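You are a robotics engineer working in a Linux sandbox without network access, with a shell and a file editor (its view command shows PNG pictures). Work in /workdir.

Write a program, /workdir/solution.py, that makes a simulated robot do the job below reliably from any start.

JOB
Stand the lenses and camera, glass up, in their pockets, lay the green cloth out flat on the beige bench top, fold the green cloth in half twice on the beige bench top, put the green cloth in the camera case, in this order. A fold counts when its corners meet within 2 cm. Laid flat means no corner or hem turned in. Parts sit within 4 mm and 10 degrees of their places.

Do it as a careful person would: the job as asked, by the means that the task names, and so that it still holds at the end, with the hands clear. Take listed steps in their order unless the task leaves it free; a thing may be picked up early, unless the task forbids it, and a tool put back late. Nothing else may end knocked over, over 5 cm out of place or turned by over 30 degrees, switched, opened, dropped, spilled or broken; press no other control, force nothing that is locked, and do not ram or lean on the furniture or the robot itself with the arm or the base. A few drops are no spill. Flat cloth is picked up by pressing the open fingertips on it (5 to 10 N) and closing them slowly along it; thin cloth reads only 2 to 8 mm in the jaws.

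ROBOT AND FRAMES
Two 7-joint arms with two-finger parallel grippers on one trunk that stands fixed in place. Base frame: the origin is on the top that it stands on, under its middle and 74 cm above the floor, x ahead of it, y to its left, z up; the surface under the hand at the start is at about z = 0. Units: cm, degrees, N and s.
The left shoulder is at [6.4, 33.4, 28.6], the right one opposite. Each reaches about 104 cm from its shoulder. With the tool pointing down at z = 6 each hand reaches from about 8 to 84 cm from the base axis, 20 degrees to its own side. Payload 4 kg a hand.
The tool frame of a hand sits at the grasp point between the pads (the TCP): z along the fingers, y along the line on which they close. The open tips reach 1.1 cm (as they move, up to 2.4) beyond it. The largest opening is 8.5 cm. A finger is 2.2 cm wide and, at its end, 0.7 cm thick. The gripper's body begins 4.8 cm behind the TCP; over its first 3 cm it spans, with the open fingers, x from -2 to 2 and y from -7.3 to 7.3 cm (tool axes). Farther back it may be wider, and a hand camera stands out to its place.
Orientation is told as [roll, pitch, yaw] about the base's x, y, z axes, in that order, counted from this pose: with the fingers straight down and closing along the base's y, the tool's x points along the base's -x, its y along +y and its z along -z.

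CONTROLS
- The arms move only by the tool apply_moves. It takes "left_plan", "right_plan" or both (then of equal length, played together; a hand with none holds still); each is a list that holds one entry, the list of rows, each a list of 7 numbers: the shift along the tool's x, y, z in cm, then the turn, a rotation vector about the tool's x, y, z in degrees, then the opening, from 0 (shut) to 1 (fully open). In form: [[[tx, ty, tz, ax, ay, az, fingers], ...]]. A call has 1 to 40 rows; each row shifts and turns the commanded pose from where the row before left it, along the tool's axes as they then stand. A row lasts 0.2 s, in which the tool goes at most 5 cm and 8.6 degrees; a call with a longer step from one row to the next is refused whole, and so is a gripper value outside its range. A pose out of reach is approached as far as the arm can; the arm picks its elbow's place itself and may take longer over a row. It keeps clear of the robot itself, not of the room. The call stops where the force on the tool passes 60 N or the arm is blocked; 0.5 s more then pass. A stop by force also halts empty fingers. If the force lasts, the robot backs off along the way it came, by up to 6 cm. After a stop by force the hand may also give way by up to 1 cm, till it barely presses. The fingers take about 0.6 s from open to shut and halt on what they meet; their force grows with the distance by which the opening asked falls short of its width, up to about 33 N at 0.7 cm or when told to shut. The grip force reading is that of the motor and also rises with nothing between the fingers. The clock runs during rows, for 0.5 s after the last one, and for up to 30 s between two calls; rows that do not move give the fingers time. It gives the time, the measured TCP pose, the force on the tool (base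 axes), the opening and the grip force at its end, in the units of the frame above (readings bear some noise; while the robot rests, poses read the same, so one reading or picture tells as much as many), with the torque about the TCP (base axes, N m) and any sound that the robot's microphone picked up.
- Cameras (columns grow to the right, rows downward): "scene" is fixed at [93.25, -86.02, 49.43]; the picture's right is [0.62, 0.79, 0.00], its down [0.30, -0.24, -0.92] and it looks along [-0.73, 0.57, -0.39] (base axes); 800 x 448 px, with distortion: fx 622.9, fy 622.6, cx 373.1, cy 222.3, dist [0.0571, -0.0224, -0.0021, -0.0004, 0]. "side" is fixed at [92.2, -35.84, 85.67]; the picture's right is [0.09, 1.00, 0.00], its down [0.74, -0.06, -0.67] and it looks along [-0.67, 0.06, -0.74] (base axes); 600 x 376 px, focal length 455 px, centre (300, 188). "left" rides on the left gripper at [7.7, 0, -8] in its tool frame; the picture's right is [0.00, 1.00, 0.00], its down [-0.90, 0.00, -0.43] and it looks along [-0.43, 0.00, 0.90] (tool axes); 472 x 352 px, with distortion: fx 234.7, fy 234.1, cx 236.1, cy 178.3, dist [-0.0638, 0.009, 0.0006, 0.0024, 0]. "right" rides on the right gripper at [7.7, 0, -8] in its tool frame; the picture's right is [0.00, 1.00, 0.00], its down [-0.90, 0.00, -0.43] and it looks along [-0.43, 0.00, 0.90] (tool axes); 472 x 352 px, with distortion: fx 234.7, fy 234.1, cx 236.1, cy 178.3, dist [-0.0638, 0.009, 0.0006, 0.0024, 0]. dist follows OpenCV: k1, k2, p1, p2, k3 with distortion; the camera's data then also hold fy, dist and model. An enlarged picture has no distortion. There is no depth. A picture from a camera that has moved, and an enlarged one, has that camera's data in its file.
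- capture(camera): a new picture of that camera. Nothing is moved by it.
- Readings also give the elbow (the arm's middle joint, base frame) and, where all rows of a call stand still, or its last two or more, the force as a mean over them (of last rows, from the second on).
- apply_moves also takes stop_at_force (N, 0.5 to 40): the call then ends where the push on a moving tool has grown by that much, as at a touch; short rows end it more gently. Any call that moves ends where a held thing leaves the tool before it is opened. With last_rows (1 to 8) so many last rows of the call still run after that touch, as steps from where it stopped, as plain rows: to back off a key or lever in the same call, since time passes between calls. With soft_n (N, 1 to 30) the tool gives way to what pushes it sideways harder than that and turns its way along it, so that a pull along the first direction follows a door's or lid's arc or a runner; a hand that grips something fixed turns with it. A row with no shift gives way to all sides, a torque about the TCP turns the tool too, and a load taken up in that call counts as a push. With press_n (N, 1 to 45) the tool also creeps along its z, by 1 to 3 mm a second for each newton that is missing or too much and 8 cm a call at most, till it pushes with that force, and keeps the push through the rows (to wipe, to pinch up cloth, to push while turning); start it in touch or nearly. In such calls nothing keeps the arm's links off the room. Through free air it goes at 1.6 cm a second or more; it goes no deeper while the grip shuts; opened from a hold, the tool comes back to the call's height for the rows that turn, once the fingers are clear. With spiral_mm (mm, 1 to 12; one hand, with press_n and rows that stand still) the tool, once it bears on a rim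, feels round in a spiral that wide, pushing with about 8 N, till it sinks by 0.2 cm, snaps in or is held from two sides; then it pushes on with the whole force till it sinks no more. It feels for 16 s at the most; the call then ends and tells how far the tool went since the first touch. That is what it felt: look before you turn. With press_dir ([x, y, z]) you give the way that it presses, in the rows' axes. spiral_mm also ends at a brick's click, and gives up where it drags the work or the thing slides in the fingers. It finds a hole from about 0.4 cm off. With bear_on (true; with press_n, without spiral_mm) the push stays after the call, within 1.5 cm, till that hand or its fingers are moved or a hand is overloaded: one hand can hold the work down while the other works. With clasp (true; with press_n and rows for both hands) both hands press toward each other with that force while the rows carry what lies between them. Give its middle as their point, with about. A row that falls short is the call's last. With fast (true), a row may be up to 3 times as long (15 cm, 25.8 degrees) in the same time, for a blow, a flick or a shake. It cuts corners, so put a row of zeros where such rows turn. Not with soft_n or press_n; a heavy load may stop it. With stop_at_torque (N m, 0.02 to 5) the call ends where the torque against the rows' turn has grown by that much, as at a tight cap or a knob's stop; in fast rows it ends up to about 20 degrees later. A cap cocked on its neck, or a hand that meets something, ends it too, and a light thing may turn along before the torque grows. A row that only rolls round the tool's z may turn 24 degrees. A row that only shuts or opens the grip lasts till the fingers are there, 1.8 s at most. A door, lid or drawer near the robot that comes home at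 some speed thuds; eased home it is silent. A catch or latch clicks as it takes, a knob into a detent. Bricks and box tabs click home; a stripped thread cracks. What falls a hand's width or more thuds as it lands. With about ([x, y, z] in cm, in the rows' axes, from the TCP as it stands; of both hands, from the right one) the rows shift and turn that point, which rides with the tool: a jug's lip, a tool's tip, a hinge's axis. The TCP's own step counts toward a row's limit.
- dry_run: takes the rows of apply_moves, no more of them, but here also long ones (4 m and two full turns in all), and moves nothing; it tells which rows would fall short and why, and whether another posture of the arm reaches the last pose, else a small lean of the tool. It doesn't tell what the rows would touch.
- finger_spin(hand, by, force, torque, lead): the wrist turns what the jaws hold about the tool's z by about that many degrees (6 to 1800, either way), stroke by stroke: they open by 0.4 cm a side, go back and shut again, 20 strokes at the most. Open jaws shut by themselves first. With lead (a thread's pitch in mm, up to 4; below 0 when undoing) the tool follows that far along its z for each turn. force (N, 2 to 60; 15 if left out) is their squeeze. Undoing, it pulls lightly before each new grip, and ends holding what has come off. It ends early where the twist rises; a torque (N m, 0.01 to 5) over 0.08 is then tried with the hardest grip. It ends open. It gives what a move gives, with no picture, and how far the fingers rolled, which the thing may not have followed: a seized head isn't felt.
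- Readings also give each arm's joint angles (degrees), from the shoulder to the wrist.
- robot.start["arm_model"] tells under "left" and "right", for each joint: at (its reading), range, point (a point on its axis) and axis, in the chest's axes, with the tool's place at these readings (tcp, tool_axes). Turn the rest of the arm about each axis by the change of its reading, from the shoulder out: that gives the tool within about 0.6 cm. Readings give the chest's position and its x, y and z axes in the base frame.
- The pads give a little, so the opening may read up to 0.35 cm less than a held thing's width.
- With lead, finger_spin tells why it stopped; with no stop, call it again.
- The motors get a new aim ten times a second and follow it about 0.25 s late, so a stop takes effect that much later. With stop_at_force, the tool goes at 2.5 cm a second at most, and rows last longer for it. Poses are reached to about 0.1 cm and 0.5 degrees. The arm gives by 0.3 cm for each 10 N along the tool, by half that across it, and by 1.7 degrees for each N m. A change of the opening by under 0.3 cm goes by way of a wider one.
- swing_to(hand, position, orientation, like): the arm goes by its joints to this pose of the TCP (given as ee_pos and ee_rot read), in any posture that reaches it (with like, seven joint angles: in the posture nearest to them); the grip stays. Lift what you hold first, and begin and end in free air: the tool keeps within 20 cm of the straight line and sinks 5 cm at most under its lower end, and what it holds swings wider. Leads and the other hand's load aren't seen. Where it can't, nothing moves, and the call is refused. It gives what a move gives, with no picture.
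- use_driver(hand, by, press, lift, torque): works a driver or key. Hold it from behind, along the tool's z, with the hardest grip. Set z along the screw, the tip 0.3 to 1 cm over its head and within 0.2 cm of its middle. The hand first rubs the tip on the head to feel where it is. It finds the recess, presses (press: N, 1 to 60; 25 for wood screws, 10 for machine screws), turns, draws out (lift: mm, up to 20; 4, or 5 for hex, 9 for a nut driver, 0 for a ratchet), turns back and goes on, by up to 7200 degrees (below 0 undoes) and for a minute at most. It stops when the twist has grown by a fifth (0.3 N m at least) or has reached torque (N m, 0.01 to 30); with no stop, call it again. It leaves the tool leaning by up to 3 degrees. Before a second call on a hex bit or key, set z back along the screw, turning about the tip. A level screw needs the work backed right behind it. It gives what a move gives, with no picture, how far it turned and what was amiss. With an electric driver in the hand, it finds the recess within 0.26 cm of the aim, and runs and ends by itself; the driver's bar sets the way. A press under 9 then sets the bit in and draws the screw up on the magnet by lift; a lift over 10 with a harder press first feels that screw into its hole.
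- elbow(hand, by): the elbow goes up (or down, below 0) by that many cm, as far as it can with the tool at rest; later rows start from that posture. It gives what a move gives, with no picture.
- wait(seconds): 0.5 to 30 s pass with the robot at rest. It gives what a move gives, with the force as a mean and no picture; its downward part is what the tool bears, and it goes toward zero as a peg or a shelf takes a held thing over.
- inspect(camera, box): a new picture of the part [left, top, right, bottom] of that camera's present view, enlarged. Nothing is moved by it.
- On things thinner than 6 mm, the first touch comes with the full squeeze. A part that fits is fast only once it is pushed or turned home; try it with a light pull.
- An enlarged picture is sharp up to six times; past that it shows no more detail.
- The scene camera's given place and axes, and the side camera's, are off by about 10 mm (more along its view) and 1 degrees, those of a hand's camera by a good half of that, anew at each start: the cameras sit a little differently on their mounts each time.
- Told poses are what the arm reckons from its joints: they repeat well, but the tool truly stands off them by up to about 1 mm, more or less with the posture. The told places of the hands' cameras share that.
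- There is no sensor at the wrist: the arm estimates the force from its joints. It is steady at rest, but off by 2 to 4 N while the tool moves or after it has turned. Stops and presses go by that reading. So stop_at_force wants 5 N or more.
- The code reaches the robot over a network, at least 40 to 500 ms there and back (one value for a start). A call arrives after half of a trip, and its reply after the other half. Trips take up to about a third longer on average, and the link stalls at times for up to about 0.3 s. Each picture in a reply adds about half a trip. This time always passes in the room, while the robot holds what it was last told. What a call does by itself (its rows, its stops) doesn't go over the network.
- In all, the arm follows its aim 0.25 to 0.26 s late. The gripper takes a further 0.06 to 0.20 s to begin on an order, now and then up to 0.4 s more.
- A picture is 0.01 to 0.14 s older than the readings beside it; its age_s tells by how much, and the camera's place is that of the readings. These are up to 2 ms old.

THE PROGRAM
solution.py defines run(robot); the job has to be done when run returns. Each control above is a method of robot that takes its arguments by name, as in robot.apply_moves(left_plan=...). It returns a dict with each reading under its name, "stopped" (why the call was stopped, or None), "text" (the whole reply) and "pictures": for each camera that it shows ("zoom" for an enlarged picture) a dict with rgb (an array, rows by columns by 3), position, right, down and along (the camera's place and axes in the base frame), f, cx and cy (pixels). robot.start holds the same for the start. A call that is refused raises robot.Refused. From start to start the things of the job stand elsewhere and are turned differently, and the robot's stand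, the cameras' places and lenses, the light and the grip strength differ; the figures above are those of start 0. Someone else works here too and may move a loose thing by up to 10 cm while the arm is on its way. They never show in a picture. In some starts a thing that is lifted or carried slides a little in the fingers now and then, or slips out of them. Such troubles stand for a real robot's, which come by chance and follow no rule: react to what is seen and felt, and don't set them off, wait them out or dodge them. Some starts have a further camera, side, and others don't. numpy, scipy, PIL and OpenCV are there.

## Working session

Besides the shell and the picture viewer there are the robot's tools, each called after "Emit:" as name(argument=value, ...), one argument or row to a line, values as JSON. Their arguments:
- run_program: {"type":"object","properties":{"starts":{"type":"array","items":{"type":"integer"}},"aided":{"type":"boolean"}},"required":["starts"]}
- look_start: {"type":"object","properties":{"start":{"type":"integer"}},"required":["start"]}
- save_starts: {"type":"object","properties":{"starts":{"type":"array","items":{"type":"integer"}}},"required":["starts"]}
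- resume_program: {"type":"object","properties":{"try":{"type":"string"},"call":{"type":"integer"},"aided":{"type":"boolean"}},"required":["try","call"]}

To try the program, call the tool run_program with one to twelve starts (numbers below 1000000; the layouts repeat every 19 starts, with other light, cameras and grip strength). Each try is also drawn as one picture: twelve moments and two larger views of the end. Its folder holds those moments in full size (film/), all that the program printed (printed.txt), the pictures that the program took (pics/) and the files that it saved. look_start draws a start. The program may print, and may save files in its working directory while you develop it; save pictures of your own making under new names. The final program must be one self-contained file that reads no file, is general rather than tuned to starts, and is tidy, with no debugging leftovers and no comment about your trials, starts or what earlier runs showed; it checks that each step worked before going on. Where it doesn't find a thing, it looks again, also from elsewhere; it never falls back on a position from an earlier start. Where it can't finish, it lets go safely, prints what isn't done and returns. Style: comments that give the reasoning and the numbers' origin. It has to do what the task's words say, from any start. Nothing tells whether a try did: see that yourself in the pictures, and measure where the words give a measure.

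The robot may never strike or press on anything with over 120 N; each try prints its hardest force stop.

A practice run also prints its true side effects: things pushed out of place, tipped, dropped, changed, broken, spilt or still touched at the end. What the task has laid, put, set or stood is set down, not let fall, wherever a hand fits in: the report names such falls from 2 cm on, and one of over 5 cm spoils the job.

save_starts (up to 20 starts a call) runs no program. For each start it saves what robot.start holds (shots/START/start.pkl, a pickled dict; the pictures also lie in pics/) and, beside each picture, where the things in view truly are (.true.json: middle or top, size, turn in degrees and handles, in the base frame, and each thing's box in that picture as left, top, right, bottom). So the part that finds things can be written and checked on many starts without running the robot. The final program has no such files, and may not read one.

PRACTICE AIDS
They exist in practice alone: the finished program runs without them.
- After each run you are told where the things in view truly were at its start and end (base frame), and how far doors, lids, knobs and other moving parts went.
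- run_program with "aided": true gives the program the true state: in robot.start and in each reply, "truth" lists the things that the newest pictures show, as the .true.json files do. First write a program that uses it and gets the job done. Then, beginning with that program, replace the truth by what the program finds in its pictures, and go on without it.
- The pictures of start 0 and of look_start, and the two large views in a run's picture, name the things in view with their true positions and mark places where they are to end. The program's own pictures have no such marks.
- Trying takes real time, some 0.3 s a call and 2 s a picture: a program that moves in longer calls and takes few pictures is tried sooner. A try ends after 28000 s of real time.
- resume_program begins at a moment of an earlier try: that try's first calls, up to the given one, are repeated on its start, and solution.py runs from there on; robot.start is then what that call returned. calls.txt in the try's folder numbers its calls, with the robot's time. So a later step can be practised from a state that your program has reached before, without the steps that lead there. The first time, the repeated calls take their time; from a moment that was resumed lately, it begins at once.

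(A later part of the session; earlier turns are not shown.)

```bash
cd /workdir && cat src/a_rig.py src/b_case.py
```

```text
import collections
import functools
import itertools

import cv2
import numpy as np
from scipy import ndimage
from scipy.spatial.transform import Rotation

HANDS = ("left", "right")
SIDE = {"left": 1.0, "right": -1.0}
OTHER = {"left": "right", "right": "left"}
UP = np.array([0.0, 0.0, 1.0])
DOWN = np.diag([-1.0, 1.0, -1.0])  # the tool's axes at roll = pitch = yaw = 0


class Trouble(Exception):
    """A step did not work; whoever catches it looks again and retries."""


# ---------------------------------------------------------------- geometry

def unit(v):
    v = np.asarray(v, float)
    return v / np.maximum(np.linalg.norm(v, axis=-1, keepdims=True), 1e-9)


def length(v):
    return np.linalg.norm(v, axis=-1)


def at_height(p, z):
    return np.array([p[0], p[1], z], float)


def heading(degrees):
    return np.array([np.cos(np.radians(degrees)), np.sin(np.radians(degrees)), 0.0])


def bearing(v):
    return float(np.degrees(np.arctan2(v[1], v[0])))


def wrap(degrees):
    return (degrees + 180.0) % 360.0 - 180.0


def turn(axis, degrees):
    return cv2.Rodrigues(unit(axis) * np.radians(degrees))[0]


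def turn_between(a, b):
    """Rotation vector (degrees, in a's axes) that takes the axes a to the axes b."""
    return Rotation.from_matrix(a.T @ b).as_rotvec(degrees=True)


def tool_axes(yaw, lean=0.0, toward=0.0):
    """Fingers down at that yaw, then leant so that they point toward a bearing."""
    return turn(heading(toward - 90), lean) @ turn(UP, yaw) @ DOWN


def lean_and_yaw(axes):
    """Undoes tool_axes: the lean as a rotation vector, and the yaw, in degrees."""
    lean = unit(np.cross(-UP, axes[:, 2])) * np.degrees(np.arccos(np.clip(-axes[2, 2], -1, 1)))
    return lean, bearing(-(turn(lean, -length(lean)) @ axes)[:, 0])


# ---------------------------------------------------------------- the arms

# From arm_model: shoulder to elbow, elbow to wrist, wrist to TCP.
UPPER_ARM, FOREARM, WRIST = 42.1, 31.4, 30.95


def shoulder(hand):
    return np.array([6.0, 33.0 * SIDE[hand], 28.6])


def posture(hand, p, axes):
    """Joint angles for a tool pose with the elbow straight up, or None if out of reach."""
    d = p - WRIST * axes[:, 2] - shoulder(hand)
    cos_elbow = (d @ d - UPPER_ARM ** 2 - FOREARM ** 2) / (2 * UPPER_ARM * FOREARM)
    if abs(cos_elbow) > 1:
        return None
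    elbow = np.arccos(cos_elbow)
    swing = np.arctan2(d[1], d[0])
    lift = np.arctan2(np.hypot(d[0], d[1]), d[2]) - np.arctan2(
        FOREARM * np.sin(elbow), UPPER_ARM + FOREARM * cos_elbow)
    ca, sa, cb, sb = np.cos(swing), np.sin(swing), np.cos(lift + elbow), np.sin(lift + elbow)
    m = np.array([[ca * cb, sa * cb, -sb], [-sa, ca, 0], [ca * sb, sa * sb, cb]]) @ axes
    s = SIDE[hand]
    return np.degrees([-s * swing, lift, 0.0, elbow, s * np.arctan2(m[1, 2], m[0, 2]),
                       np.arccos(np.clip(m[2, 2], -1, 1)), s * np.arctan2(-m[2, 1], m[2, 0])])


def easy_yaw(hand, p):
    """The yaw that leaves the last joint in the middle of its range."""
    return bearing(np.asarray(p, float) - shoulder(hand)) + 180.0


def strain(hand, p, axes, bent_back=False):
    """Under 1 the pose is comfortable. Beyond, a joint nears its end, and the arm answers
    that by throwing its elbow out, as far as the walls behind and beside the bench. The wrist is
    bent_back if the tool got there by tipping outward in the arm's own plane."""
    q = posture(hand, p, axes)
    if q is None:
        return 9.0
    if bent_back:
        q[4:] = 0, 61, 0  # as good as mid-range
    # Two arms' radii and the camera on the wrist want 19 cm from the other arm's column.
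    gap = min(length((at - shoulder(OTHER[hand]))[:2]) for at in (p - WRIST * axes[:, 2],
                                                                  p - WRIST / 2 * axes[:, 2]))
    return max(abs(q[0]) / 95, (45 - q[1]) / 50, abs(q[3] - 80) / 58, abs(q[4]) / 110,
               abs(q[5] - 61) / 49, abs(q[6]) / 122, 1 + (19 - gap) / 20)


def between(hand, start, end, shares):
    """Poses on the straight way between two, turning the way round the last joint allows."""
    leans, yaws = [], []
    for p, axes in (start[:2], end[:2]):
        lean, yaw = lean_and_yaw(axes)
        middle = easy_yaw(hand, p - WRIST * axes[:, 2])
        leans.append(lean)
        yaws.append(middle + wrap(yaw - middle))
    poses = []
    for share in shares:
        lean = leans[0] + share * (leans[1] - leans[0])
        yaw = yaws[0] + share * (yaws[1] - yaws[0])
        poses.append((start[0] + share * (end[0] - start[0]),
                      turn(lean, length(lean)) @ turn(UP, yaw) @ DOWN))
    return poses


def tip_reach(opening):
    """How far the tips stand beyond the TCP: they swing on 5.7 cm links, from 1.1 to 2.4 cm."""
    return np.sqrt(5.7 ** 2 - (opening / 2 - 0.55) ** 2) - 3.27


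def easy_pose(hand, tip, yaw):
    """The pose with the shut fingertips at tip, leant as little as comfortable reach allows."""
    outward = bearing(tip - shoulder(hand))
    best = None
    for lean in np.arange(-45, 56, 2.5):
        axes = tool_axes(yaw, lean, outward)
        p = tip - tip_reach(0) * axes[:, 2]
        cost = max(strain(hand, p, axes), 0.92) + abs(lean) / 400
        if best is None or cost < best[0]:
            best = cost, p, axes
    return best[1:]


@functools.lru_cache(None)
def hand_skin(opening):
    """Points on the pads, the fingers' backs and the balls of hand_balls, in the tool's axes."""
    middles, radii = hand_balls(np.zeros(3), np.eye(3), opening)
    spokes = unit(np.array(list(np.ndindex(3, 3, 3))) - 1)
    fingers = [(x * wide, s * (opening / 2 + out), tip_reach(opening) - back - more)
               for wide, out, back in ((1.1, 0, 0), (1.1, 0.75, 0), (0.8, 1.5, 0.8))
               for x in (-1, 0, 1) for s in (-1, 1) for more in (0, 1.5, 3)]
    return np.vstack([fingers, *(middles[:, None] + radii[:, None, None] * spokes)])


def hand_balls(p, axes, opening):
    """Middles and radii of balls that cover the hand behind its pads: links, knuckles, camera,
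    the two boxes on the wrist, the body and the wrist joint."""
    balls = np.array([ball for s in (-1, 1) for ball in (
        (0, s * (opening / 2 + 1.3), tip_reach(opening) - 5.4, 1.9), (0, s * 5.2, -7.0, 2.1),
        (6.5, s * 3.0, -15.0, 2.3))] + [
        (8.2, 0, -9.3, 2.3), (-4.8, 0, -11.0, 2.2), (0, 0, -10.0, 4.0), (0, 0, -16.0, 4.3),
        (0, 0, -23.0, 4.5), (0, 0, -WRIST, 6.0)])
    return p + balls[:, :3] @ axes.T, balls[:, 3]


# ---------------------------------------------------------------- pictures

# A hand camera's place, and its right, down and along as columns, in the tool's axes.
CAMERA_PLACE = np.array([7.7, 0.0, -8.0])
CAMERA_AXES = turn([0, 1, 0], -25.45) @ turn(UP, 90)


class View:
    """A hand camera's picture. mount is that camera's error (shift in cm, turn in degrees, both
    in its own axes); all its views share the array, so calibrating corrects the older ones too."""

    def __init__(self, picture, mount, tool, opening):
        self.tool, self.opening = tool, opening
        self.rgb = np.ascontiguousarray(picture["rgb"])
        # For ratios of brightness; the 12 drowns the grain in the dark.
        self.smooth = cv2.GaussianBlur(self.rgb.astype(np.float32), (0, 0), 0.7) + 12
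        self.mount = mount
        # Counted from the told pose of the tool, so that its error cancels when the tool goes there.
        self.told_eye = tool[0] + tool[1] @ CAMERA_PLACE
        self.told_axes = tool[1] @ CAMERA_AXES
        self.focal = np.array([picture["f"], picture.get("fy", picture["f"])], float)
        self.centre = np.array([picture["cx"], picture["cy"]]) - 0.5  # to count from a pixel's middle
        self.dist = np.array(picture.get("dist", np.zeros(5)), float)
        self.size = np.array(self.rgb.shape[1::-1])

    @property
    def eye(self):
        return self.told_eye + self.told_axes @ self.mount[:3]

    @property
    def axes(self):
        return self.told_axes @ turn(self.mount[3:], length(self.mount[3:]))

    def pixels(self, points):
        local = (np.asarray(points, float) - self.eye) @ self.axes
        xy = local[..., :2] / np.maximum(local[..., 2:], 1e-3)
        if self.dist.any():
            k1, k2, p1, p2, _ = self.dist
            x, y = xy[..., 0], xy[..., 1]
            r = np.minimum(x * x + y * y, 2.5)  # the polynomial folds back outside the picture
            gain = 1 + k1 * r + k2 * r * r
            xy = np.stack([x * gain + 2 * p1 * x * y + p2 * (r + 2 * x * x),
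                           y * gain + 2 * p2 * x * y + p1 * (r + 2 * y * y)], axis=-1)
        return xy * self.focal + self.centre

    def rays(self, pixels):
        xy = (np.asarray(pixels, float).reshape(-1, 1, 2) - self.centre) / self.focal
        xy = cv2.undistortPoints(xy, np.eye(3), self.dist).reshape(-1, 2)
        return unit(np.c_[xy, np.ones(len(xy))] @ self.axes.T)

    def on_plane(self, pixels, z):
        rays = self.rays(pixels)
        return self.eye + rays * ((z - self.eye[2]) / rays[:, 2:])

    def inside(self, pixels):
        return np.all((pixels >= 0) & (pixels <= self.size - 1), axis=-1)

    def bench_colour(self):
        """The colour of the pale things in the picture, mostly bench; it tells the colour cast."""
        total = self.smooth.sum(axis=2)
        pale = (np.ptp(self.smooth, axis=2) < 0.085 * total) & (total > np.percentile(total, 60))
        return np.median(self.smooth[pale], axis=0) if pale.sum() > 500 else np.full(3, total.mean() / 2.5)

    def cover(self, bodies):
        """A mask of the pixels that these convex bodies, each given by points, cover."""
        mask = np.zeros(self.rgb.shape[:2], np.uint8)
        for points in bodies:
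            hull = cv2.convexHull(np.clip(self.pixels(points), -2e4, 2e4).round().astype(np.int32))
            cv2.fillConvexPoly(mask, hull, 1)
        return mask

    def fingers(self):
        """A mask of the hand's own pads and links, with 0.1 cm to spare."""
        p, axes = self.tool
        gap, tip = self.opening / 2, tip_reach(self.opening) - 0.28  # as the pads show in pictures
        return self.cover(p + box_points(middle, half) @ axes.T for s in (-1, 1) for middle, half in (
            ((0, s * (gap + 0.4), tip - 1.9), (1.2, 0.5, 2.0)),
            ((0, s * (gap + 1.1), tip - 2.6), (0.9, 0.6, 2.2)),
            ((0, s * (gap + 1.6), tip - 6.2), (2.0, 1.8, 2.4))))

    def pad_outline(self):
        """Points and tangents on the three edges of each pad that stand against the background."""
        p, axes = self.tool
        gap, tip = self.opening / 2, tip_reach(self.opening) - 0.28
        edges = np.array([[(1.1, gap + 0.55, tip), (1.1, gap + 0.15, tip)],
                          [(0.55, gap - 0.04, tip), (-0.65, gap - 0.04, tip)],
                          [(-1.1, gap + 0.03, tip - 0.9), (-1.1, gap + 0.03, tip - 3.0)]])
        points = [np.linspace(a, b, 10) for s in (-1, 1) for a, b in edges * (1, s, 1)]
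        tangents = [-s * unit(b - a) for s in (-1, 1) for a, b in edges * (1, s, 1)]
        return p + np.vstack(points) @ axes.T, np.repeat(tangents, 10, axis=0) @ axes.T


# ---------------------------------------------------------------- the robot

FULL_OPENING = 8.5
ROW_SECONDS = 0.2


class Rig:
    """Moves in the base frame and pictures, on top of the robot's own calls."""

    def __init__(self, robot):
        self.robot = robot
        self.state = dict(robot.start)
        self.opening = {hand: min(self.width(hand), FULL_OPENING) for hand in HANDS}
        self.mount = {hand: np.zeros(6) for hand in HANDS}
        self.first_view = {hand: View(robot.start["pictures"][hand], self.mount[hand],
                                      self.pose(hand), self.width(hand)) for hand in HANDS}

    def call(self, name, **arguments):
        try:
            reply = getattr(self.robot, name)(**arguments)
        except self.robot.Refused as refusal:
            raise Trouble(f"{name} was refused: {refusal}") from None
        self.state.update(reply)
        return reply

    def pose(self, hand):
        told = Rotation.from_euler("xyz", self.state[hand + "_ee_rot"], degrees=True)
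        return np.array(self.state[hand + "_ee_pos"], float), told.as_matrix() @ DOWN

    def width(self, hand):
        return float(self.state[hand + "_width"])

    def force(self, hand):
        return np.array(self.state[hand + "_force"], float)

    def move(self, paths, speed=20.0, rest=0, **options):
        """Takes each hand named in paths through its list of (position, axes) or (position, axes,
        opening in cm), the hands in step, at up to speed cm/s. Tells why it stopped, or None."""
        now = {hand: (*self.pose(hand), self.opening[hand]) for hand in paths}
        rows = {hand: [] for hand in paths}
        for goals in zip(*paths.values()):
            goals = {hand: (*goal, now[hand][2])[:3] for hand, goal in zip(paths, goals)}
            count = 1
            for hand, goal in goals.items():
                way = between(hand, now[hand], goal, np.linspace(0, 1, 5))
                degrees = 4 * max(length(turn_between(a[1], b[1])) for a, b in zip(way, way[1:]))
                count = max(count, degrees / 8.0,  # a row may turn 8.6 degrees
                            length(goal[0] - now[hand][0]) / (speed * ROW_SECONDS),
                            abs(goal[2] - now[hand][2]) / (speed * ROW_SECONDS))
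            count = int(np.ceil(count))
            shares = np.arange(1, count + 1) / count
            for hand, goal in goals.items():
                p, axes, opening = now[hand]
                for share, (next_p, next_axes) in zip(shares, between(hand, now[hand], goal, shares)):
                    fingers = np.clip((opening + share * (goal[2] - opening)) / FULL_OPENING, 0, 1)
                    row = [*(axes.T @ (next_p - p)), *turn_between(axes, next_axes), fingers]
                    rows[hand].append([float(value) for value in row])
                    p, axes = next_p, next_axes
                now[hand] = goal
        for hand in paths:
            rows[hand] += [[0.0] * 6 + rows[hand][-1][6:]] * rest
            self.opening[hand] = now[hand][2]
        for first in range(0, len(rows[hand]), 40):
            plans = {hand + "_plan": [rows[hand][first:first + 40]] for hand in paths}
            stopped = self.call("apply_moves", **plans, **options)["stopped"]
            if stopped:
                return stopped
        return None

    def glide(self, paths, **options):
        """A move on which nothing should be met or lost."""
        stopped = self.move(paths, **options)
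        if stopped:
            raise Trouble(stopped)
        for hand, path in paths.items():  # the robot holds an arm back from the other without a word
            p, axes = self.pose(hand)
            if length(p - path[-1][0]) > 1.0 or length(turn_between(axes, path[-1][1])) > 5:
                raise Trouble(f"the {hand} hand fell short of its aim")

    def swing(self, hand, p, axes):
        angles = Rotation.from_matrix(axes @ DOWN).as_euler("xyz", degrees=True)
        self.call("swing_to", hand=hand, position=p.tolist(), orientation=angles.tolist(),
                  like=posture(hand, p, axes).tolist())

    def raise_elbow(self, hand):
        """Rows let the elbow drift sideways, toward the walls; this puts it back on top."""
        q = posture(hand, *self.pose(hand))
        if q is not None:
            top = shoulder(hand)[2] + UPPER_ARM * np.cos(np.radians(q[1]))
            sag = top - self.state[hand + "_elbow"][2]
            if sag > 1.0:
                self.call("elbow", hand=hand, by=float(sag + 1.0))

    def look(self, hand, points=None):
        """A picture from that hand: the whole, or enlarged on these points."""
        p, axes = self.pose(hand)
        if points is None:
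            picture = self.call("capture", camera=hand)["pictures"][hand]
        else:
            # The camera rides on the tool, so its first picture tells where a point of the
            # tool's frame shows.
            first = self.first_view[hand]
            pixels = first.pixels((np.asarray(points) - p) @ axes @ first.tool[1].T + first.tool[0])
            half = np.clip((np.ptp(pixels, axis=0) / first.size).max(), 1 / 6, 1) * first.size / 2
            middle = np.clip((pixels.min(axis=0) + pixels.max(axis=0)) / 2, half, first.size - half)
            box = [int(round(v)) for v in (*(middle - half), *(middle + half))]
            picture = self.call("inspect", camera=hand, box=box)["pictures"]["zoom"]
        return View(picture, self.mount[hand], (p, axes), self.width(hand))


def viewpoint(hand, target, distance, slant=0.0, toward=0.0, twist=0.0):
    """A comfortable tool pose whose camera sees target from that distance, as nearly as may be
    along a line slanted toward a bearing and with the last joint twisted that far."""
    best = None
    wanted = tool_axes(0, slant, toward)[:, 2]
    outward = heading(bearing(target - shoulder(hand)))
    for give in np.linspace(-0.9, 0.9, 13):
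        sight = unit(wanted + give * outward)
        for less in (1.0, 0.7, 0.4, 0.0):
            axes = tool_axes(easy_yaw(hand, target - (distance + 20) * sight) + less * twist,
                             np.degrees(np.arccos(-sight[2])), bearing(sight))
            # The part of the picture above the fingers has its middle 18 degrees off the tool's z.
            axes = axes @ turn([0, 1, 0], 18)
            p = target - distance * sight - axes @ CAMERA_PLACE
            cost = 20 * max(strain(hand, p, axes) - 0.95, 0) + abs(give) + 0.5 * (1 - less)
            if best is None or cost < best[0]:
                best = cost, p, axes
    return best[1:]


def box_points(middle, half):
    signs = np.array([[x, y, z] for x in (-1, 1) for y in (-1, 1) for z in (-1, 1)])
    return np.asarray(middle) + signs * half


# ---------------------------------------------------------------- measuring in pictures

def sample(image, pixels):
    """The image's values at these pixels, interpolated."""
    flat = pixels.reshape(-1, pixels.shape[-2], 2).astype(np.float32)
    values = cv2.remap(image, flat, None, cv2.INTER_LINEAR, borderMode=cv2.BORDER_REPLICATE)
    return values.reshape(pixels.shape[:-1] + image.shape[2:])


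def plane_grid(low, high, step, z):
    x, y = np.meshgrid(*(np.arange(low[k], high[k], step) for k in (0, 1)), indexing="ij")
    return np.dstack([x, y, np.full_like(x, z)])


def find_edges(view, points, tangents, reach, falling=False):
    """Looks up to reach cm to both sides of a model's edge points for the picture's edge. Gives
    its pixels, the normals and weights. With falling, only an edge counts that is dark on the
    right of the tangent as seen from the camera."""
    pixels = view.pixels(points)
    along = unit(view.pixels(points + 0.01 * tangents) - pixels)
    normals = np.c_[-along[:, 1], along[:, 0]]
    span = max(reach * view.focal[0] / length(points.mean(axis=0) - view.eye), 2.0)
    steps = np.arange(-np.ceil(span), np.ceil(span) + 0.25, 0.5)
    profile = sample(view.smooth, pixels[:, None] + steps[:, None] * normals[:, None])
    change = (profile[:, :-4] - profile[:, 4:]) / profile.max(axis=1, keepdims=True)
    change = change[..., 0] if falling else length(change)
    steps = steps[2:-2]
    best = np.argmax((change * np.exp(-0.7 * (steps / span) ** 2))[:, 1:-1], axis=1) + 1
    before, peak, after = (change[np.arange(len(best)), best + k] for k in (-1, 0, 1))
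    fine = np.clip(0.25 * (after - before) / np.maximum(2 * peak - before - after, 1e-6), -0.5, 0.5)
    weights = np.clip(peak / 0.15 - 0.15, 0, 1) * view.inside(pixels)
    return pixels + (steps[best] + fine)[:, None] * normals, normals, weights


def find_pads(view):
    """The edges of the hand's own pads, wherever the camera's error has put them."""
    image = np.log(view.smooth[..., 2])
    points, tangents = view.pad_outline()
    along = unit(view.pixels(points + 0.01 * tangents) - view.pixels(points))
    across = 2.5 * np.c_[-along[:, 1], along[:, 0]]
    shifts = np.mgrid[-1.4:1.4:0.08, -1.4:1.4:0.08, -2.5:2.5:0.25].reshape(3, -1).T @ view.axes.T
    pixels = view.pixels(points + shifts[:, None])
    contrast = np.minimum(sample(image, pixels - across) - sample(image, pixels + across), 0.6)
    return find_edges(view, points + shifts[contrast.sum(axis=1).argmax()], tangents, 0.12, True)


def edge_errors(view, points, found):
    """How far (cm) the points show from the edges found for them."""
    pixels, normals, weights = found
    scale = length(points - view.eye) / view.focal[0]
    return ((view.pixels(points) - pixels) * normals).sum(axis=1) * weights * scale


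def settle(errors, values, pull, scale, rounds=6):
    """Gauss-Newton on errors(values), distrusting errors well over scale; pull weighs each
    value's own distance from zero against them."""
    for _ in range(rounds):
        now = errors(values)
        slopes = np.array([errors(values + 0.01 * step) - now for step in np.eye(len(values))]) / 0.01
        trust = 1 / (1 + (now / max(scale, 2 * np.median(np.abs(now)))) ** 2)
        values = values - np.linalg.solve((slopes * trust) @ slopes.T + np.diag(pull ** 2 + 1e-9),
                                          slopes @ (trust * now) + pull ** 2 * values)
    return values


def rectangle(low, high, step):
    """Points and tangents anticlockwise round a rectangle in the plane z = 0."""
    corners = np.array([[low[0], low[1], 0], [high[0], low[1], 0],
                        [high[0], high[1], 0], [low[0], high[1], 0]], float)
    points, tangents = [], []
    for a, b in zip(corners, np.roll(corners, -1, axis=0)):
        count = max(int(length(b - a) / step), 1)
        points.append(a + np.outer((np.arange(count) + 0.5) / count, b - a))
        tangents.append(np.tile(unit(b - a), (count, 1)))
    return np.vstack(points), np.vstack(tangents)


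def within(points, low, high, margin=0.0):
    return np.all((points[..., :2] > np.subtract(low, margin))
                  & (points[..., :2] < np.add(high, margin)), axis=-1)


# ---------------------------------------------------------------- the case

class Case:
    """The case on its board. Its own axes start on the bench under its middle, with x from the
    foam strip toward the open bay. The sizes were measured in enlarged pictures."""

    BOARD = (-16.5, -12.0), (16.5, 21.0)
    RIM = (-15.3, -11.4), (15.3, 11.4)
    FOAM = (-15.05, -11.15), (-8.2, 11.15)
    BAY = (-8.2, -11.15), (15.05, 11.15)
    BOARD_Z, FLOOR_Z, FOAM_Z, RIM_Z = 0.9, 1.3, 3.3, 3.5
    POCKET_X = -11.6
    POCKET_Y = {"silver lens": -8.4, "black lens": -2.8, "gold lens": 2.8, "blue camera": 8.4}

    def __init__(self, x, y, yaw):
        self.pose = np.array([x, y, yaw], float)
        self.origin = np.array([x, y, 0.0])
        self.axes = turn(UP, yaw)

    def to_base(self, points):
        return self.origin + np.asarray(points, float) @ self.axes.T

    def to_own(self, points):
        return (np.asarray(points, float) - self.origin) @ self.axes

    def pocket(self, name):
        return self.to_base([self.POCKET_X, self.POCKET_Y[name], self.FOAM_Z])

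    def strip(self):
        return self.to_base(box_points([self.POCKET_X, 0, self.FOAM_Z], [5.0, 12.5, 0]))

    def in_pockets(self, own, margin):
        silver, black, gold, camera = (own[..., :2] - (self.POCKET_X, y) for y in self.POCKET_Y.values())
        return ((length(silver) < 1.85 + margin) | (length(black) < 1.5 + margin)
                | (length(gold) < 1.2 + margin) | within(camera, (-2.15, -1.55), (2.15, 1.55), margin))

    def height(self, points, margin=0.0):
        """The height of what stands under these points, with everything margin cm wider."""
        own = self.to_own(points)
        return np.select([within(own, *self.BAY, -margin) | self.in_pockets(own, -margin),
                          within(own, *self.FOAM, -margin), within(own, *self.RIM, margin),
                          within(own, *self.BOARD, margin)],
                         [self.FLOOR_Z, self.FOAM_Z, self.RIM_Z, self.BOARD_Z], 0.0)

    def darkness(self, points):
        """A sketch from above: about how much darker than the bench, in log red."""
        own = self.to_own(points)
        return np.select([self.in_pockets(own, 0.15), within(own, *self.FOAM), within(own, *self.BAY),
                          within(own, *self.RIM, 0.2), within(own, *self.BOARD)],
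                         [0.8, 0.25, 1.0, 1.5, 0.5], 0.0).astype(np.float32)


def match_case(view, region, low, high, yaws, step):
    """Slides a region of the case's sketch over the picture as it would look from straight above,
    with the region's middle between low and high. Gives the best correlation and that case."""
    middle = at_height(np.mean(region, axis=0), 0)
    half = np.ceil(length(np.subtract(*region)) / 2)
    grid = plane_grid(np.subtract(low, half), np.add(high, half), step, Case.FOAM_Z)
    seen = -np.log(sample(view.smooth, view.pixels(grid))[..., 0])
    patch = plane_grid((-half, -half), (half, half), step, 0)
    best = -1.0, None
    for yaw in yaws:
        case = Case(*(-turn(UP, yaw) @ middle)[:2], yaw)
        mask = within(case.to_own(patch), *region).astype(np.float32)
        scores = np.nan_to_num(cv2.matchTemplate(seen, case.darkness(patch), cv2.TM_CCOEFF_NORMED,
                                                 mask=mask), posinf=0, neginf=0)
        scores[scores > 1] = 0  # a blank part of the picture divides by nothing
        where = np.unravel_index(scores.argmax(), scores.shape)
        if scores[where] > best[0]:
            best = scores[where], Case(*(grid[where] + half + case.origin)[:2], yaw)
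    return best


def find_case(view):
    """The case to about 2 cm, or None."""
    score, case = match_case(view, ((-17.3, -13.4), (17.3, 13.4)), (15, view.eye[1] - 45),
                             (55, view.eye[1] + 45), np.arange(0, 360, 5), 0.5)
    return case if score > 0.55 else None


def find_strip(view, case):
    """The case to a few mm as this view has it, from its strip of pockets."""
    region = Case.FOAM[0], (Case.FOAM[1][0] + 1.0, Case.FOAM[1][1])
    near = case.to_base(at_height(np.mean(region, axis=0), 0))[:2]
    return match_case(view, region, near - 3.5, near + 3.5, case.pose[2] + np.arange(-5, 6), 0.15)[1]


def fit_case(views, guesses, mounts=(), pad_views=()):
    """Fits the case to the foam's outline, which each view shows near its guess, and with it the
    cameras' mounts if given: an error of a mount turns with the hand while the case stays, and it
    shifts the hand's own pads in pad_views. Also gives the share of the outline that fits."""
    foam, tangents = rectangle(*Case.FOAM, 0.35)
    foam[:, 2] = Case.FOAM_Z
    found_pads = [find_pads(view) for view in pad_views]

    def errors(values):
        for k, mount in enumerate(mounts):
            mount[:] = values[3 + 6 * k:9 + 6 * k]
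        outline = Case(*values[:3]).to_base(foam)
        # The pads count more, as the arm's own errors don't move them.
        return np.concatenate([edge_errors(view, outline, edges) for view, edges in zip(views, found)]
                              + [3 * edge_errors(view, view.pad_outline()[0], edges)
                                 for view, edges in zip(pad_views, found_pads)])

    values = np.concatenate([guesses[0].pose, *mounts])
    # A mount is off by about 0.5 cm or degrees; a view's 170 points share an error of 0.02 cm.
    pull = np.r_[np.zeros(3), np.full(6 * len(mounts), 0.15)]
    for reach in (0.7, 0.4, 0.2):
        found = [find_edges(view, guess.to_base(foam), tangents @ guess.axes.T, reach, True)
                 for view, guess in zip(views, guesses)]
        values = settle(errors, values, pull, 0.08)
        left = np.abs(errors(values))
        guesses = [Case(*values[:3])] * len(views)
    return guesses[0], float(np.mean((left > 0) & (left < 0.07)))
```

```bash
cd /workdir && cat src/c_parts.py src/d_clothsee.py
```

```text
# ---------------------------------------------------------------- seeing the lenses and the camera

CAMERA = "blue camera"
# Radius, height, body and band; for the camera, half of its short side. From enlarged pictures.
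SHAPES = {"silver lens": (1.8, 3.8, "silver", "black"), "black lens": (1.45, 5.4, "black", "silver"),
          "gold lens": (1.15, 4.2, "gold", "black"), CAMERA: (1.5, 4.0, "blue", "black")}
CAMERA_HALF_LENGTH, BARREL_RADIUS, BARREL_HEIGHT, GLASS_RADIUS = 2.1, 1.25, 0.9, 0.9
BAND = 0.5, 1.2  # from the glass end
MATERIALS = "glass", "blue", "gold", "black", "silver"


def circle(radius, z, count):
    angles = np.arange(count) * 2 * np.pi / count
    return np.c_[radius * np.cos(angles), radius * np.sin(angles), np.full(count, z)]


@functools.lru_cache(None)
def skin(name, step):
    """Points about step apart all over a part, in its own axes, with their materials and their
    normals, each as long as the area that its point stands for."""
    radius, height, body, band = SHAPES[name]
    top = height / 2
    patches = []

    def middles(low, high):
        count = max(round((high - low) / step), 1)
        return low + (np.arange(count) + 0.5) * (high - low) / count, (high - low) / count

    def tube(r, low, high, material):
        heights, span = middles(low, high)
        for z in heights:
            count = round(2 * np.pi * r / step)
            patches.append((circle(r, z, count), circle(2 * np.pi * r / count * span, 0, count), material))

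    def disc(inner, outer, z, material):
        radii, span = middles(inner, outer)
        for r in radii:
            count = max(round(2 * np.pi * r / step), 3)
            patches.append((circle(r, z, count), circle(0, np.sign(z) * 2 * np.pi * r / count * span, count),
                            material))

    disc(0, GLASS_RADIUS, top, "glass")
    if name == CAMERA:
        disc(GLASS_RADIUS, BARREL_RADIUS, top, band)
        tube(BARREL_RADIUS, top - BARREL_HEIGHT, top, band)
        ends = np.array([(-CAMERA_HALF_LENGTH, CAMERA_HALF_LENGTH), (-radius, radius),
                         (-top, top - BARREL_HEIGHT)])
        for axis, end in np.ndindex(3, 2):
            lines, spans = zip(*[([ends[k, end]], 1) if k == axis else middles(*ends[k]) for k in range(3)])
            points = np.stack(np.meshgrid(*lines), axis=-1).reshape(-1, 3)
            points = points[(points[:, 2] < ends[2, 1]) | (length(points[:, :2]) > BARREL_RADIUS)]
            normal = np.eye(3)[axis] * (2 * end - 1) * np.prod(spans)
            patches.append((points, np.tile(normal, (len(points), 1)), body))
    else:
        disc(GLASS_RADIUS, radius, top, body)
        tube(radius, top - BAND[0], top, body)
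        tube(radius, top - BAND[1], top - BAND[0], band)
        tube(radius, -top, top - BAND[1], body)
        disc(0, radius, -top, body)
    points, normals, materials = zip(*patches)
    return (np.vstack(points), np.vstack(normals),
            np.repeat([MATERIALS.index(m) for m in materials], [len(p) for p in points]))


class Part:
    """A lens or the camera at a pose. Its own z points out of the glass; the camera's x is its
    long side."""

    def __init__(self, name, middle, axes):
        self.name, self.middle, self.axes = name, np.asarray(middle, float), axes
        self.radius, self.height = SHAPES[name][:2]
        self.axis = axes[:, 2]
        self.tilt = np.degrees(np.arccos(np.clip(axes[2, 2], -1, 1)))

    def to_base(self, points):
        return self.middle + np.asarray(points, float) @ self.axes.T

    def nudged(self, values):
        """Shifted by three values (cm) and turned by three (tens of degrees)."""
        return Part(self.name, self.middle + values[:3], turn(values[3:], 10 * length(values[3:])) @ self.axes)

    def carried(self, before, after):
        """Where it gets to while the tool that holds it goes from one pose to another."""
        turned = after[1] @ before[1].T
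        return Part(self.name, after[0] + turned @ (self.middle - before[0]), turned @ self.axes)

    def bodies(self):
        """The corners of its convex pieces."""
        r, top = self.radius, self.height / 2
        if self.name == CAMERA:
            return [self.to_base(box_points([0, 0, -BARREL_HEIGHT / 2],
                                            [CAMERA_HALF_LENGTH, r, top - BARREL_HEIGHT / 2])),
                    self.to_base(np.vstack([circle(BARREL_RADIUS, z, 36) for z in (top - BARREL_HEIGHT, top)]))]
        bevel = 0.12
        return [self.to_base(np.vstack([circle(r - a, s * (top - bevel + a), 36)
                                        for s in (-1, 1) for a in (0, bevel)]))]

    def edges(self, view):
        """Points and tangents, in the base frame, on its outline and the borders of band and glass."""
        points, tangents = [], []
        bodies = self.bodies()
        facing = self.axis @ unit(view.eye - self.to_base([0, 0, self.height / 2]))
        for k, body in enumerate(bodies):
            hull = body[cv2.convexHull(view.pixels(body).astype(np.float32), returnPoints=False)[:, 0]]
            hull = np.vstack([hull, hull[:1]])
            run = np.r_[0, np.cumsum(length(np.diff(view.pixels(hull), axis=0)))]
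            even = np.linspace(0, run[-1], 60 // (k + 1), endpoint=False)
            rim = np.array([np.interp(even, run, column) for column in hull.T]).T
            shown = np.ones(len(rim), bool)
            if len(bodies) == 2 and k == (facing < 0):  # the piece behind the other
                shown = sample(view.cover([bodies[1 - k]]), view.pixels(rim)) == 0
            points.append(rim[shown])
            tangents.append(unit(np.diff(hull, axis=0))[np.searchsorted(run, even, "right") - 1][shown])
        normals = circle(1, 0, 24) @ self.axes.T
        rings = [(GLASS_RADIUS, 0)] + [(self.radius, down) for down in BAND if self.name != CAMERA]
        for radius, down in rings:
            ring = self.to_base(circle(radius, self.height / 2 - down, 24))
            shown = (unit(view.eye - ring) * (normals if down else self.axis)).sum(axis=1) > 0.3
            points.append(ring[shown])
            tangents.append(np.cross(self.axis, normals)[shown])
        return np.vstack(points), np.vstack(tangents)


def fit_part(part, views, hidden, extra=lambda part: [], reaches=(0.35, 0.2, 0.1)):
    """Fits a part to its edges in these views, leaving out what the masks in hidden cover;
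    extra(part) gives further errors to keep small. Also gives the share of the edges that fit."""
    def errors(values):
        trial = part.nudged(values)
        return np.concatenate([edge_errors(view, trial.to_base(own), edges) for view, own, edges in found]
                              + [extra(trial)])

    for reach in reaches:
        found = []
        for view, mask in zip(views, hidden):
            points, tangents = part.edges(view)
            shown = view.inside(view.pixels(points)) & (sample(mask, view.pixels(points)) == 0)
            if shown.sum() > 15:
                found.append((view, (points[shown] - part.middle) @ part.axes,
                              find_edges(view, points[shown], tangents[shown], reach)))
        if not found:
            return part, 0.0
        part = part.nudged(settle(errors, np.zeros(6), np.full(6, 0.1), reach / 3, 4))
    left = np.abs(errors(np.zeros(6)))
    return part, float(np.mean((left > 0) & (left < reaches[-1] / 2)))


def ramp(values, low, high):
    return np.clip((values - low) / (high - low), 0, 1)


def material_votes(view):
    """For each material, how much each pixel speaks for it (over 0) or against it (down to -1).
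    The limits are logarithms of ratios to the bench's colour, measured under many lights; the
    rarer a colour is on this bench, the more it counts."""
    red, green, blue = np.moveaxis(np.log(view.smooth / view.bench_colour()), 2, 0)
    cold = blue - red
    return np.array([
        5.0 * ramp(cold, 0.45, 0.7), 2.5 * ramp(cold, 0.45, 0.8), 2.5 * ramp(green - blue, 0.12, 0.35),
        2.2 * ramp(-green, 0.5, 0.9) * ramp(-cold, -0.42, -0.26),
        ramp(green, -0.75, -0.45) * ramp(-np.abs(cold - 0.1), -0.2, -0.06) * (1.1 + ramp(green, 0.15, 0.45)),
    ], np.float32) - 1


def colour_scores(name, middles, axes, views, votes, step):
    """For each of many poses, the votes for what the part would show there, in cm2 a view."""
    points, normals, materials = skin(name, step)
    points = middles[:, None] + points @ np.swapaxes(axes, -1, -2)
    normals = normals @ np.swapaxes(axes, -1, -2)
    total = 0
    for view, vote in zip(views, votes):
        pixels = view.pixels(points)
        area = np.maximum((normals @ unit(view.eye - middles)[..., None])[..., 0], 0) * view.inside(pixels)
        column, row = np.moveaxis(np.clip(pixels + 0.5, 0, view.size - 1).astype(int), -1, 0)
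        total = total + (area * vote[materials, row, column]).sum(axis=1)
    return total / len(views)


def resting_height(name, middles, axes, case):
    """The height of the middle at which a part so placed and turned touches what is under it."""
    points = skin(name, 0.6)[0] @ np.swapaxes(axes, -1, -2)
    return (case.height(middles[..., None, :] + points, -0.25) - points[..., 2]).max(axis=-1)


def stable_axes(name):
    """The ways in which a part can stand or lie on a flat top."""
    lying = [turn(UP, yaw) @ turn([0, 1, 0], 90) for yaw in range(0, 360, 30)]
    if name != CAMERA:
        return [np.eye(3), DOWN] + lying
    return ([turn(UP, yaw) @ way for yaw in range(0, 180, 45) for way in (np.eye(3), DOWN)]
            + lying + [axes @ turn(UP, 90) for axes in lying])


def guess_part(name, views, votes, case, low, high):
    """The few likeliest poses of a part between low and high, from colours alone."""
    grid = plane_grid(low, high, 0.7, 0).reshape(-1, 3)
    grid[:, 2] = case.height(grid)
    blurred = [ndimage.gaussian_filter(vote, (0, *0.25 * view.focal / view.eye[2]))
               for view, vote in zip(views, votes)]
    peaks = []
    for axes in stable_axes(name):
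        middles = grid - UP * (skin(name, 0.6)[0] @ axes[2]).min()
        scores = colour_scores(name, middles, axes, views, blurred, 1.1)
        peaks.append((scores.max(), middles[scores.argmax()], axes))
    dice = np.random.default_rng(0)
    guesses = []
    for _, middle, axes in sorted(peaks, key=lambda peak: -peak[0])[:5] + peaks[:1]:
        for spread in (1.0, 0.7, 0.5, 0.3):
            middles = middle + dice.normal(0, 0.35 * spread, (150, 3))
            tries = Rotation.from_rotvec(dice.normal(0, 12 * spread, (150, 3)), degrees=True).as_matrix() @ axes
            middles[0], tries[0] = middle, axes
            middles[:, 2] = resting_height(name, middles, tries, case)
            scores = colour_scores(name, middles, tries, views, votes, 0.6)
            middle, axes = middles[scores.argmax()], tries[scores.argmax()]
        guesses.append(Part(name, middle, axes))
    return guesses


def on_support(case):
    """An error for fit_part that keeps the part on what it stands on."""
    return lambda part: [2 * (part.middle[2] - resting_height(part.name, part.middle, part.axes, case))]


def find_parts(names, views, case, low, high, known=()):
    """Those of the named parts that these views show between low and high; the parts in known
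    are not to be mistaken for them."""
    hidden = [view.fingers() for view in views]
    votes = [material_votes(view) for view in views]
    found = {}
    # The plainest come first, so that the silver lens isn't made up of their glass and bands.
    for name in sorted(names, key=lambda name: MATERIALS.index(SHAPES[name][2])):
        bodies = [body for part in (*known, *found.values()) for body in part.bodies()]
        masks = [cv2.dilate(mask | view.cover(bodies), np.ones((3, 3))) for view, mask in zip(views, hidden)]
        free = [np.where(mask, np.minimum(vote, 0) / 2, vote) for vote, mask in zip(votes, masks)]
        best = 0.0
        for guess in guess_part(name, views, free, case, low, high):
            part, share = fit_part(guess, views, masks, on_support(case), (0.35, 0.2))
            score = colour_scores(name, part.middle[None], part.axes, views, free, 0.3)[0]
            if share > 0.6 and score > (0.6 if name == "silver lens" else 3.0) and share * score > best:
                best, found[name] = share * score, part
    return found


# ---------------------------------------------------------------- seeing the cloth

def greenness(view):
    """About 0 on bench, case and robot, 0.2 to 0.4 on the cloth; shadows don't change it."""
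    red, green, blue = np.moveaxis((view.smooth - 6) / (view.bench_colour() - 6), 2, 0)
    return np.minimum((green - red) / (green + red), 3 * (green - blue) / (green + blue) + 0.08)


OUTLINE_STEP = 0.2


def cloth_rim(view):
    """The pixels round the largest green patch, or None."""
    green = cv2.resize(greenness(view), None, fx=2, fy=2)
    mask = cv2.morphologyEx((green > 0.075).astype(np.uint8), cv2.MORPH_OPEN, np.ones((3, 3)))
    mask = cv2.morphologyEx(mask, cv2.MORPH_CLOSE, np.ones((5, 5)))  # the sheen on a crease is grey
    count, labels = cv2.connectedComponents(mask)
    sure = np.bincount(labels[green > 0.18], minlength=count)
    sure[0] = 0
    if sure.max() < 600:
        return None
    rims, _ = cv2.findContours((labels == sure.argmax()).astype(np.uint8), cv2.RETR_EXTERNAL,
                               cv2.CHAIN_APPROX_NONE)
    return max(rims, key=len)[:, 0] / 2 - 0.25


class Outline:
    """The outline of the lying cloth, anticlockwise, in the base frame."""

    def __init__(self, view, rim, z=0.15):
        self.view = view
        self.cut_off = bool(rim.min() < 1 or np.any(rim > view.size - 2))
        points = ndimage.gaussian_filter1d(view.on_plane(rim, z), 1.2, axis=0, mode="wrap")
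        moments = cv2.moments(points[:, :2].astype(np.float32))
        self.area = moments["m00"]
        self.middle = np.array([moments["m10"] / self.area, moments["m01"] / self.area, 0])
        if cv2.contourArea(points[:, :2].astype(np.float32), oriented=True) < 0:
            points = points[::-1]
        run = np.r_[0, np.cumsum(length(np.diff(points, axis=0)))]
        even = np.arange(0, run[-1], OUTLINE_STEP)
        self.points = np.c_[np.interp(even, run, points[:, 0]), np.interp(even, run, points[:, 1]),
                            np.zeros(len(even))]

    def angles(self, arm):
        """The inner angle at each point between the chords of that length, and its bisector."""
        steps = int(arm / OUTLINE_STEP)
        ahead, back = (np.roll(self.points, k, axis=0) - self.points for k in (-steps, steps))
        first = np.degrees(np.arctan2(ahead[:, 1], ahead[:, 0]))
        angle = (np.degrees(np.arctan2(back[:, 1], back[:, 0])) - first) % 360
        return angle, first + angle / 2

    def tips(self, bluntest=140):
        """The points that stick out, as (place, inward bearing, angle)."""
        wide, inward = self.angles(4.0)
        angle = (wide + self.angles(1.2)[0]) / 2
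        least = ndimage.minimum_filter1d(angle, int(4.0 / OUTLINE_STEP), mode="wrap")
        return [(self.points[k], inward[k], angle[k])
                for k in np.flatnonzero((angle == least) & (angle < bluntest))]

    def corners(self):
        """The four corners of a cloth that lies about square to the bench: near left, near right,
        far right, far left. Each is where its two hems would meet; also gives how far the cloth
        stays from that point, which is more than a few mm if the corner is turned in."""
        (_, _), _, slant = cv2.minAreaRect(self.points[:, :2].astype(np.float32))
        slant = (slant + 45) % 90 - 45
        stretch = np.arange(2.5 / OUTLINE_STEP, 9.0 / OUTLINE_STEP).astype(int)
        corners = []
        for diagonal in (135, 225, 315, 45):
            tip = np.argmax(self.points @ heading(slant + diagonal))
            normals, offsets = [], []
            for way in (-1, 1):
                hem = self.points[(tip + way * stretch) % len(self.points), :2]
                normals.append(np.linalg.svd(hem - hem.mean(axis=0))[2][1])
                offsets.append(normals[-1] @ hem.mean(axis=0))
            corners.append(at_height(np.linalg.lstsq(normals, offsets, rcond=None)[0], 0))
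        corners = np.array(corners)
        return corners, length(corners[:, None] - self.points).min(axis=1)

    def waviness(self, corners):
        """How far the outline strays from the straight lines between these corners."""
        polygon = corners[:, :2].astype(np.float32)
        return max(abs(cv2.pointPolygonTest(polygon, (x, y), True)) for x, y, _ in self.points[::3])


def front_edge(view, y):
    """The x at which the pale bench ends and the darker floor shows, or None."""
    grid = plane_grid((45, y - 25), (75, y + 25), 0.2, 0)
    pixels = view.pixels(grid)
    blue = np.log(sample(view.smooth, pixels)[..., 2])
    usable = view.inside(pixels) & (sample(ndimage.maximum_filter(greenness(view), 5), pixels) < 0.075)
    usable = usable[:-6] & usable[6:]
    drop = ((blue[:-6] - blue[6:]) * usable).sum(axis=1) / np.maximum(usable.sum(axis=1), 120)
    return grid[drop.argmax() + 3, 0, 0] if drop.max() > 0.2 else None
```

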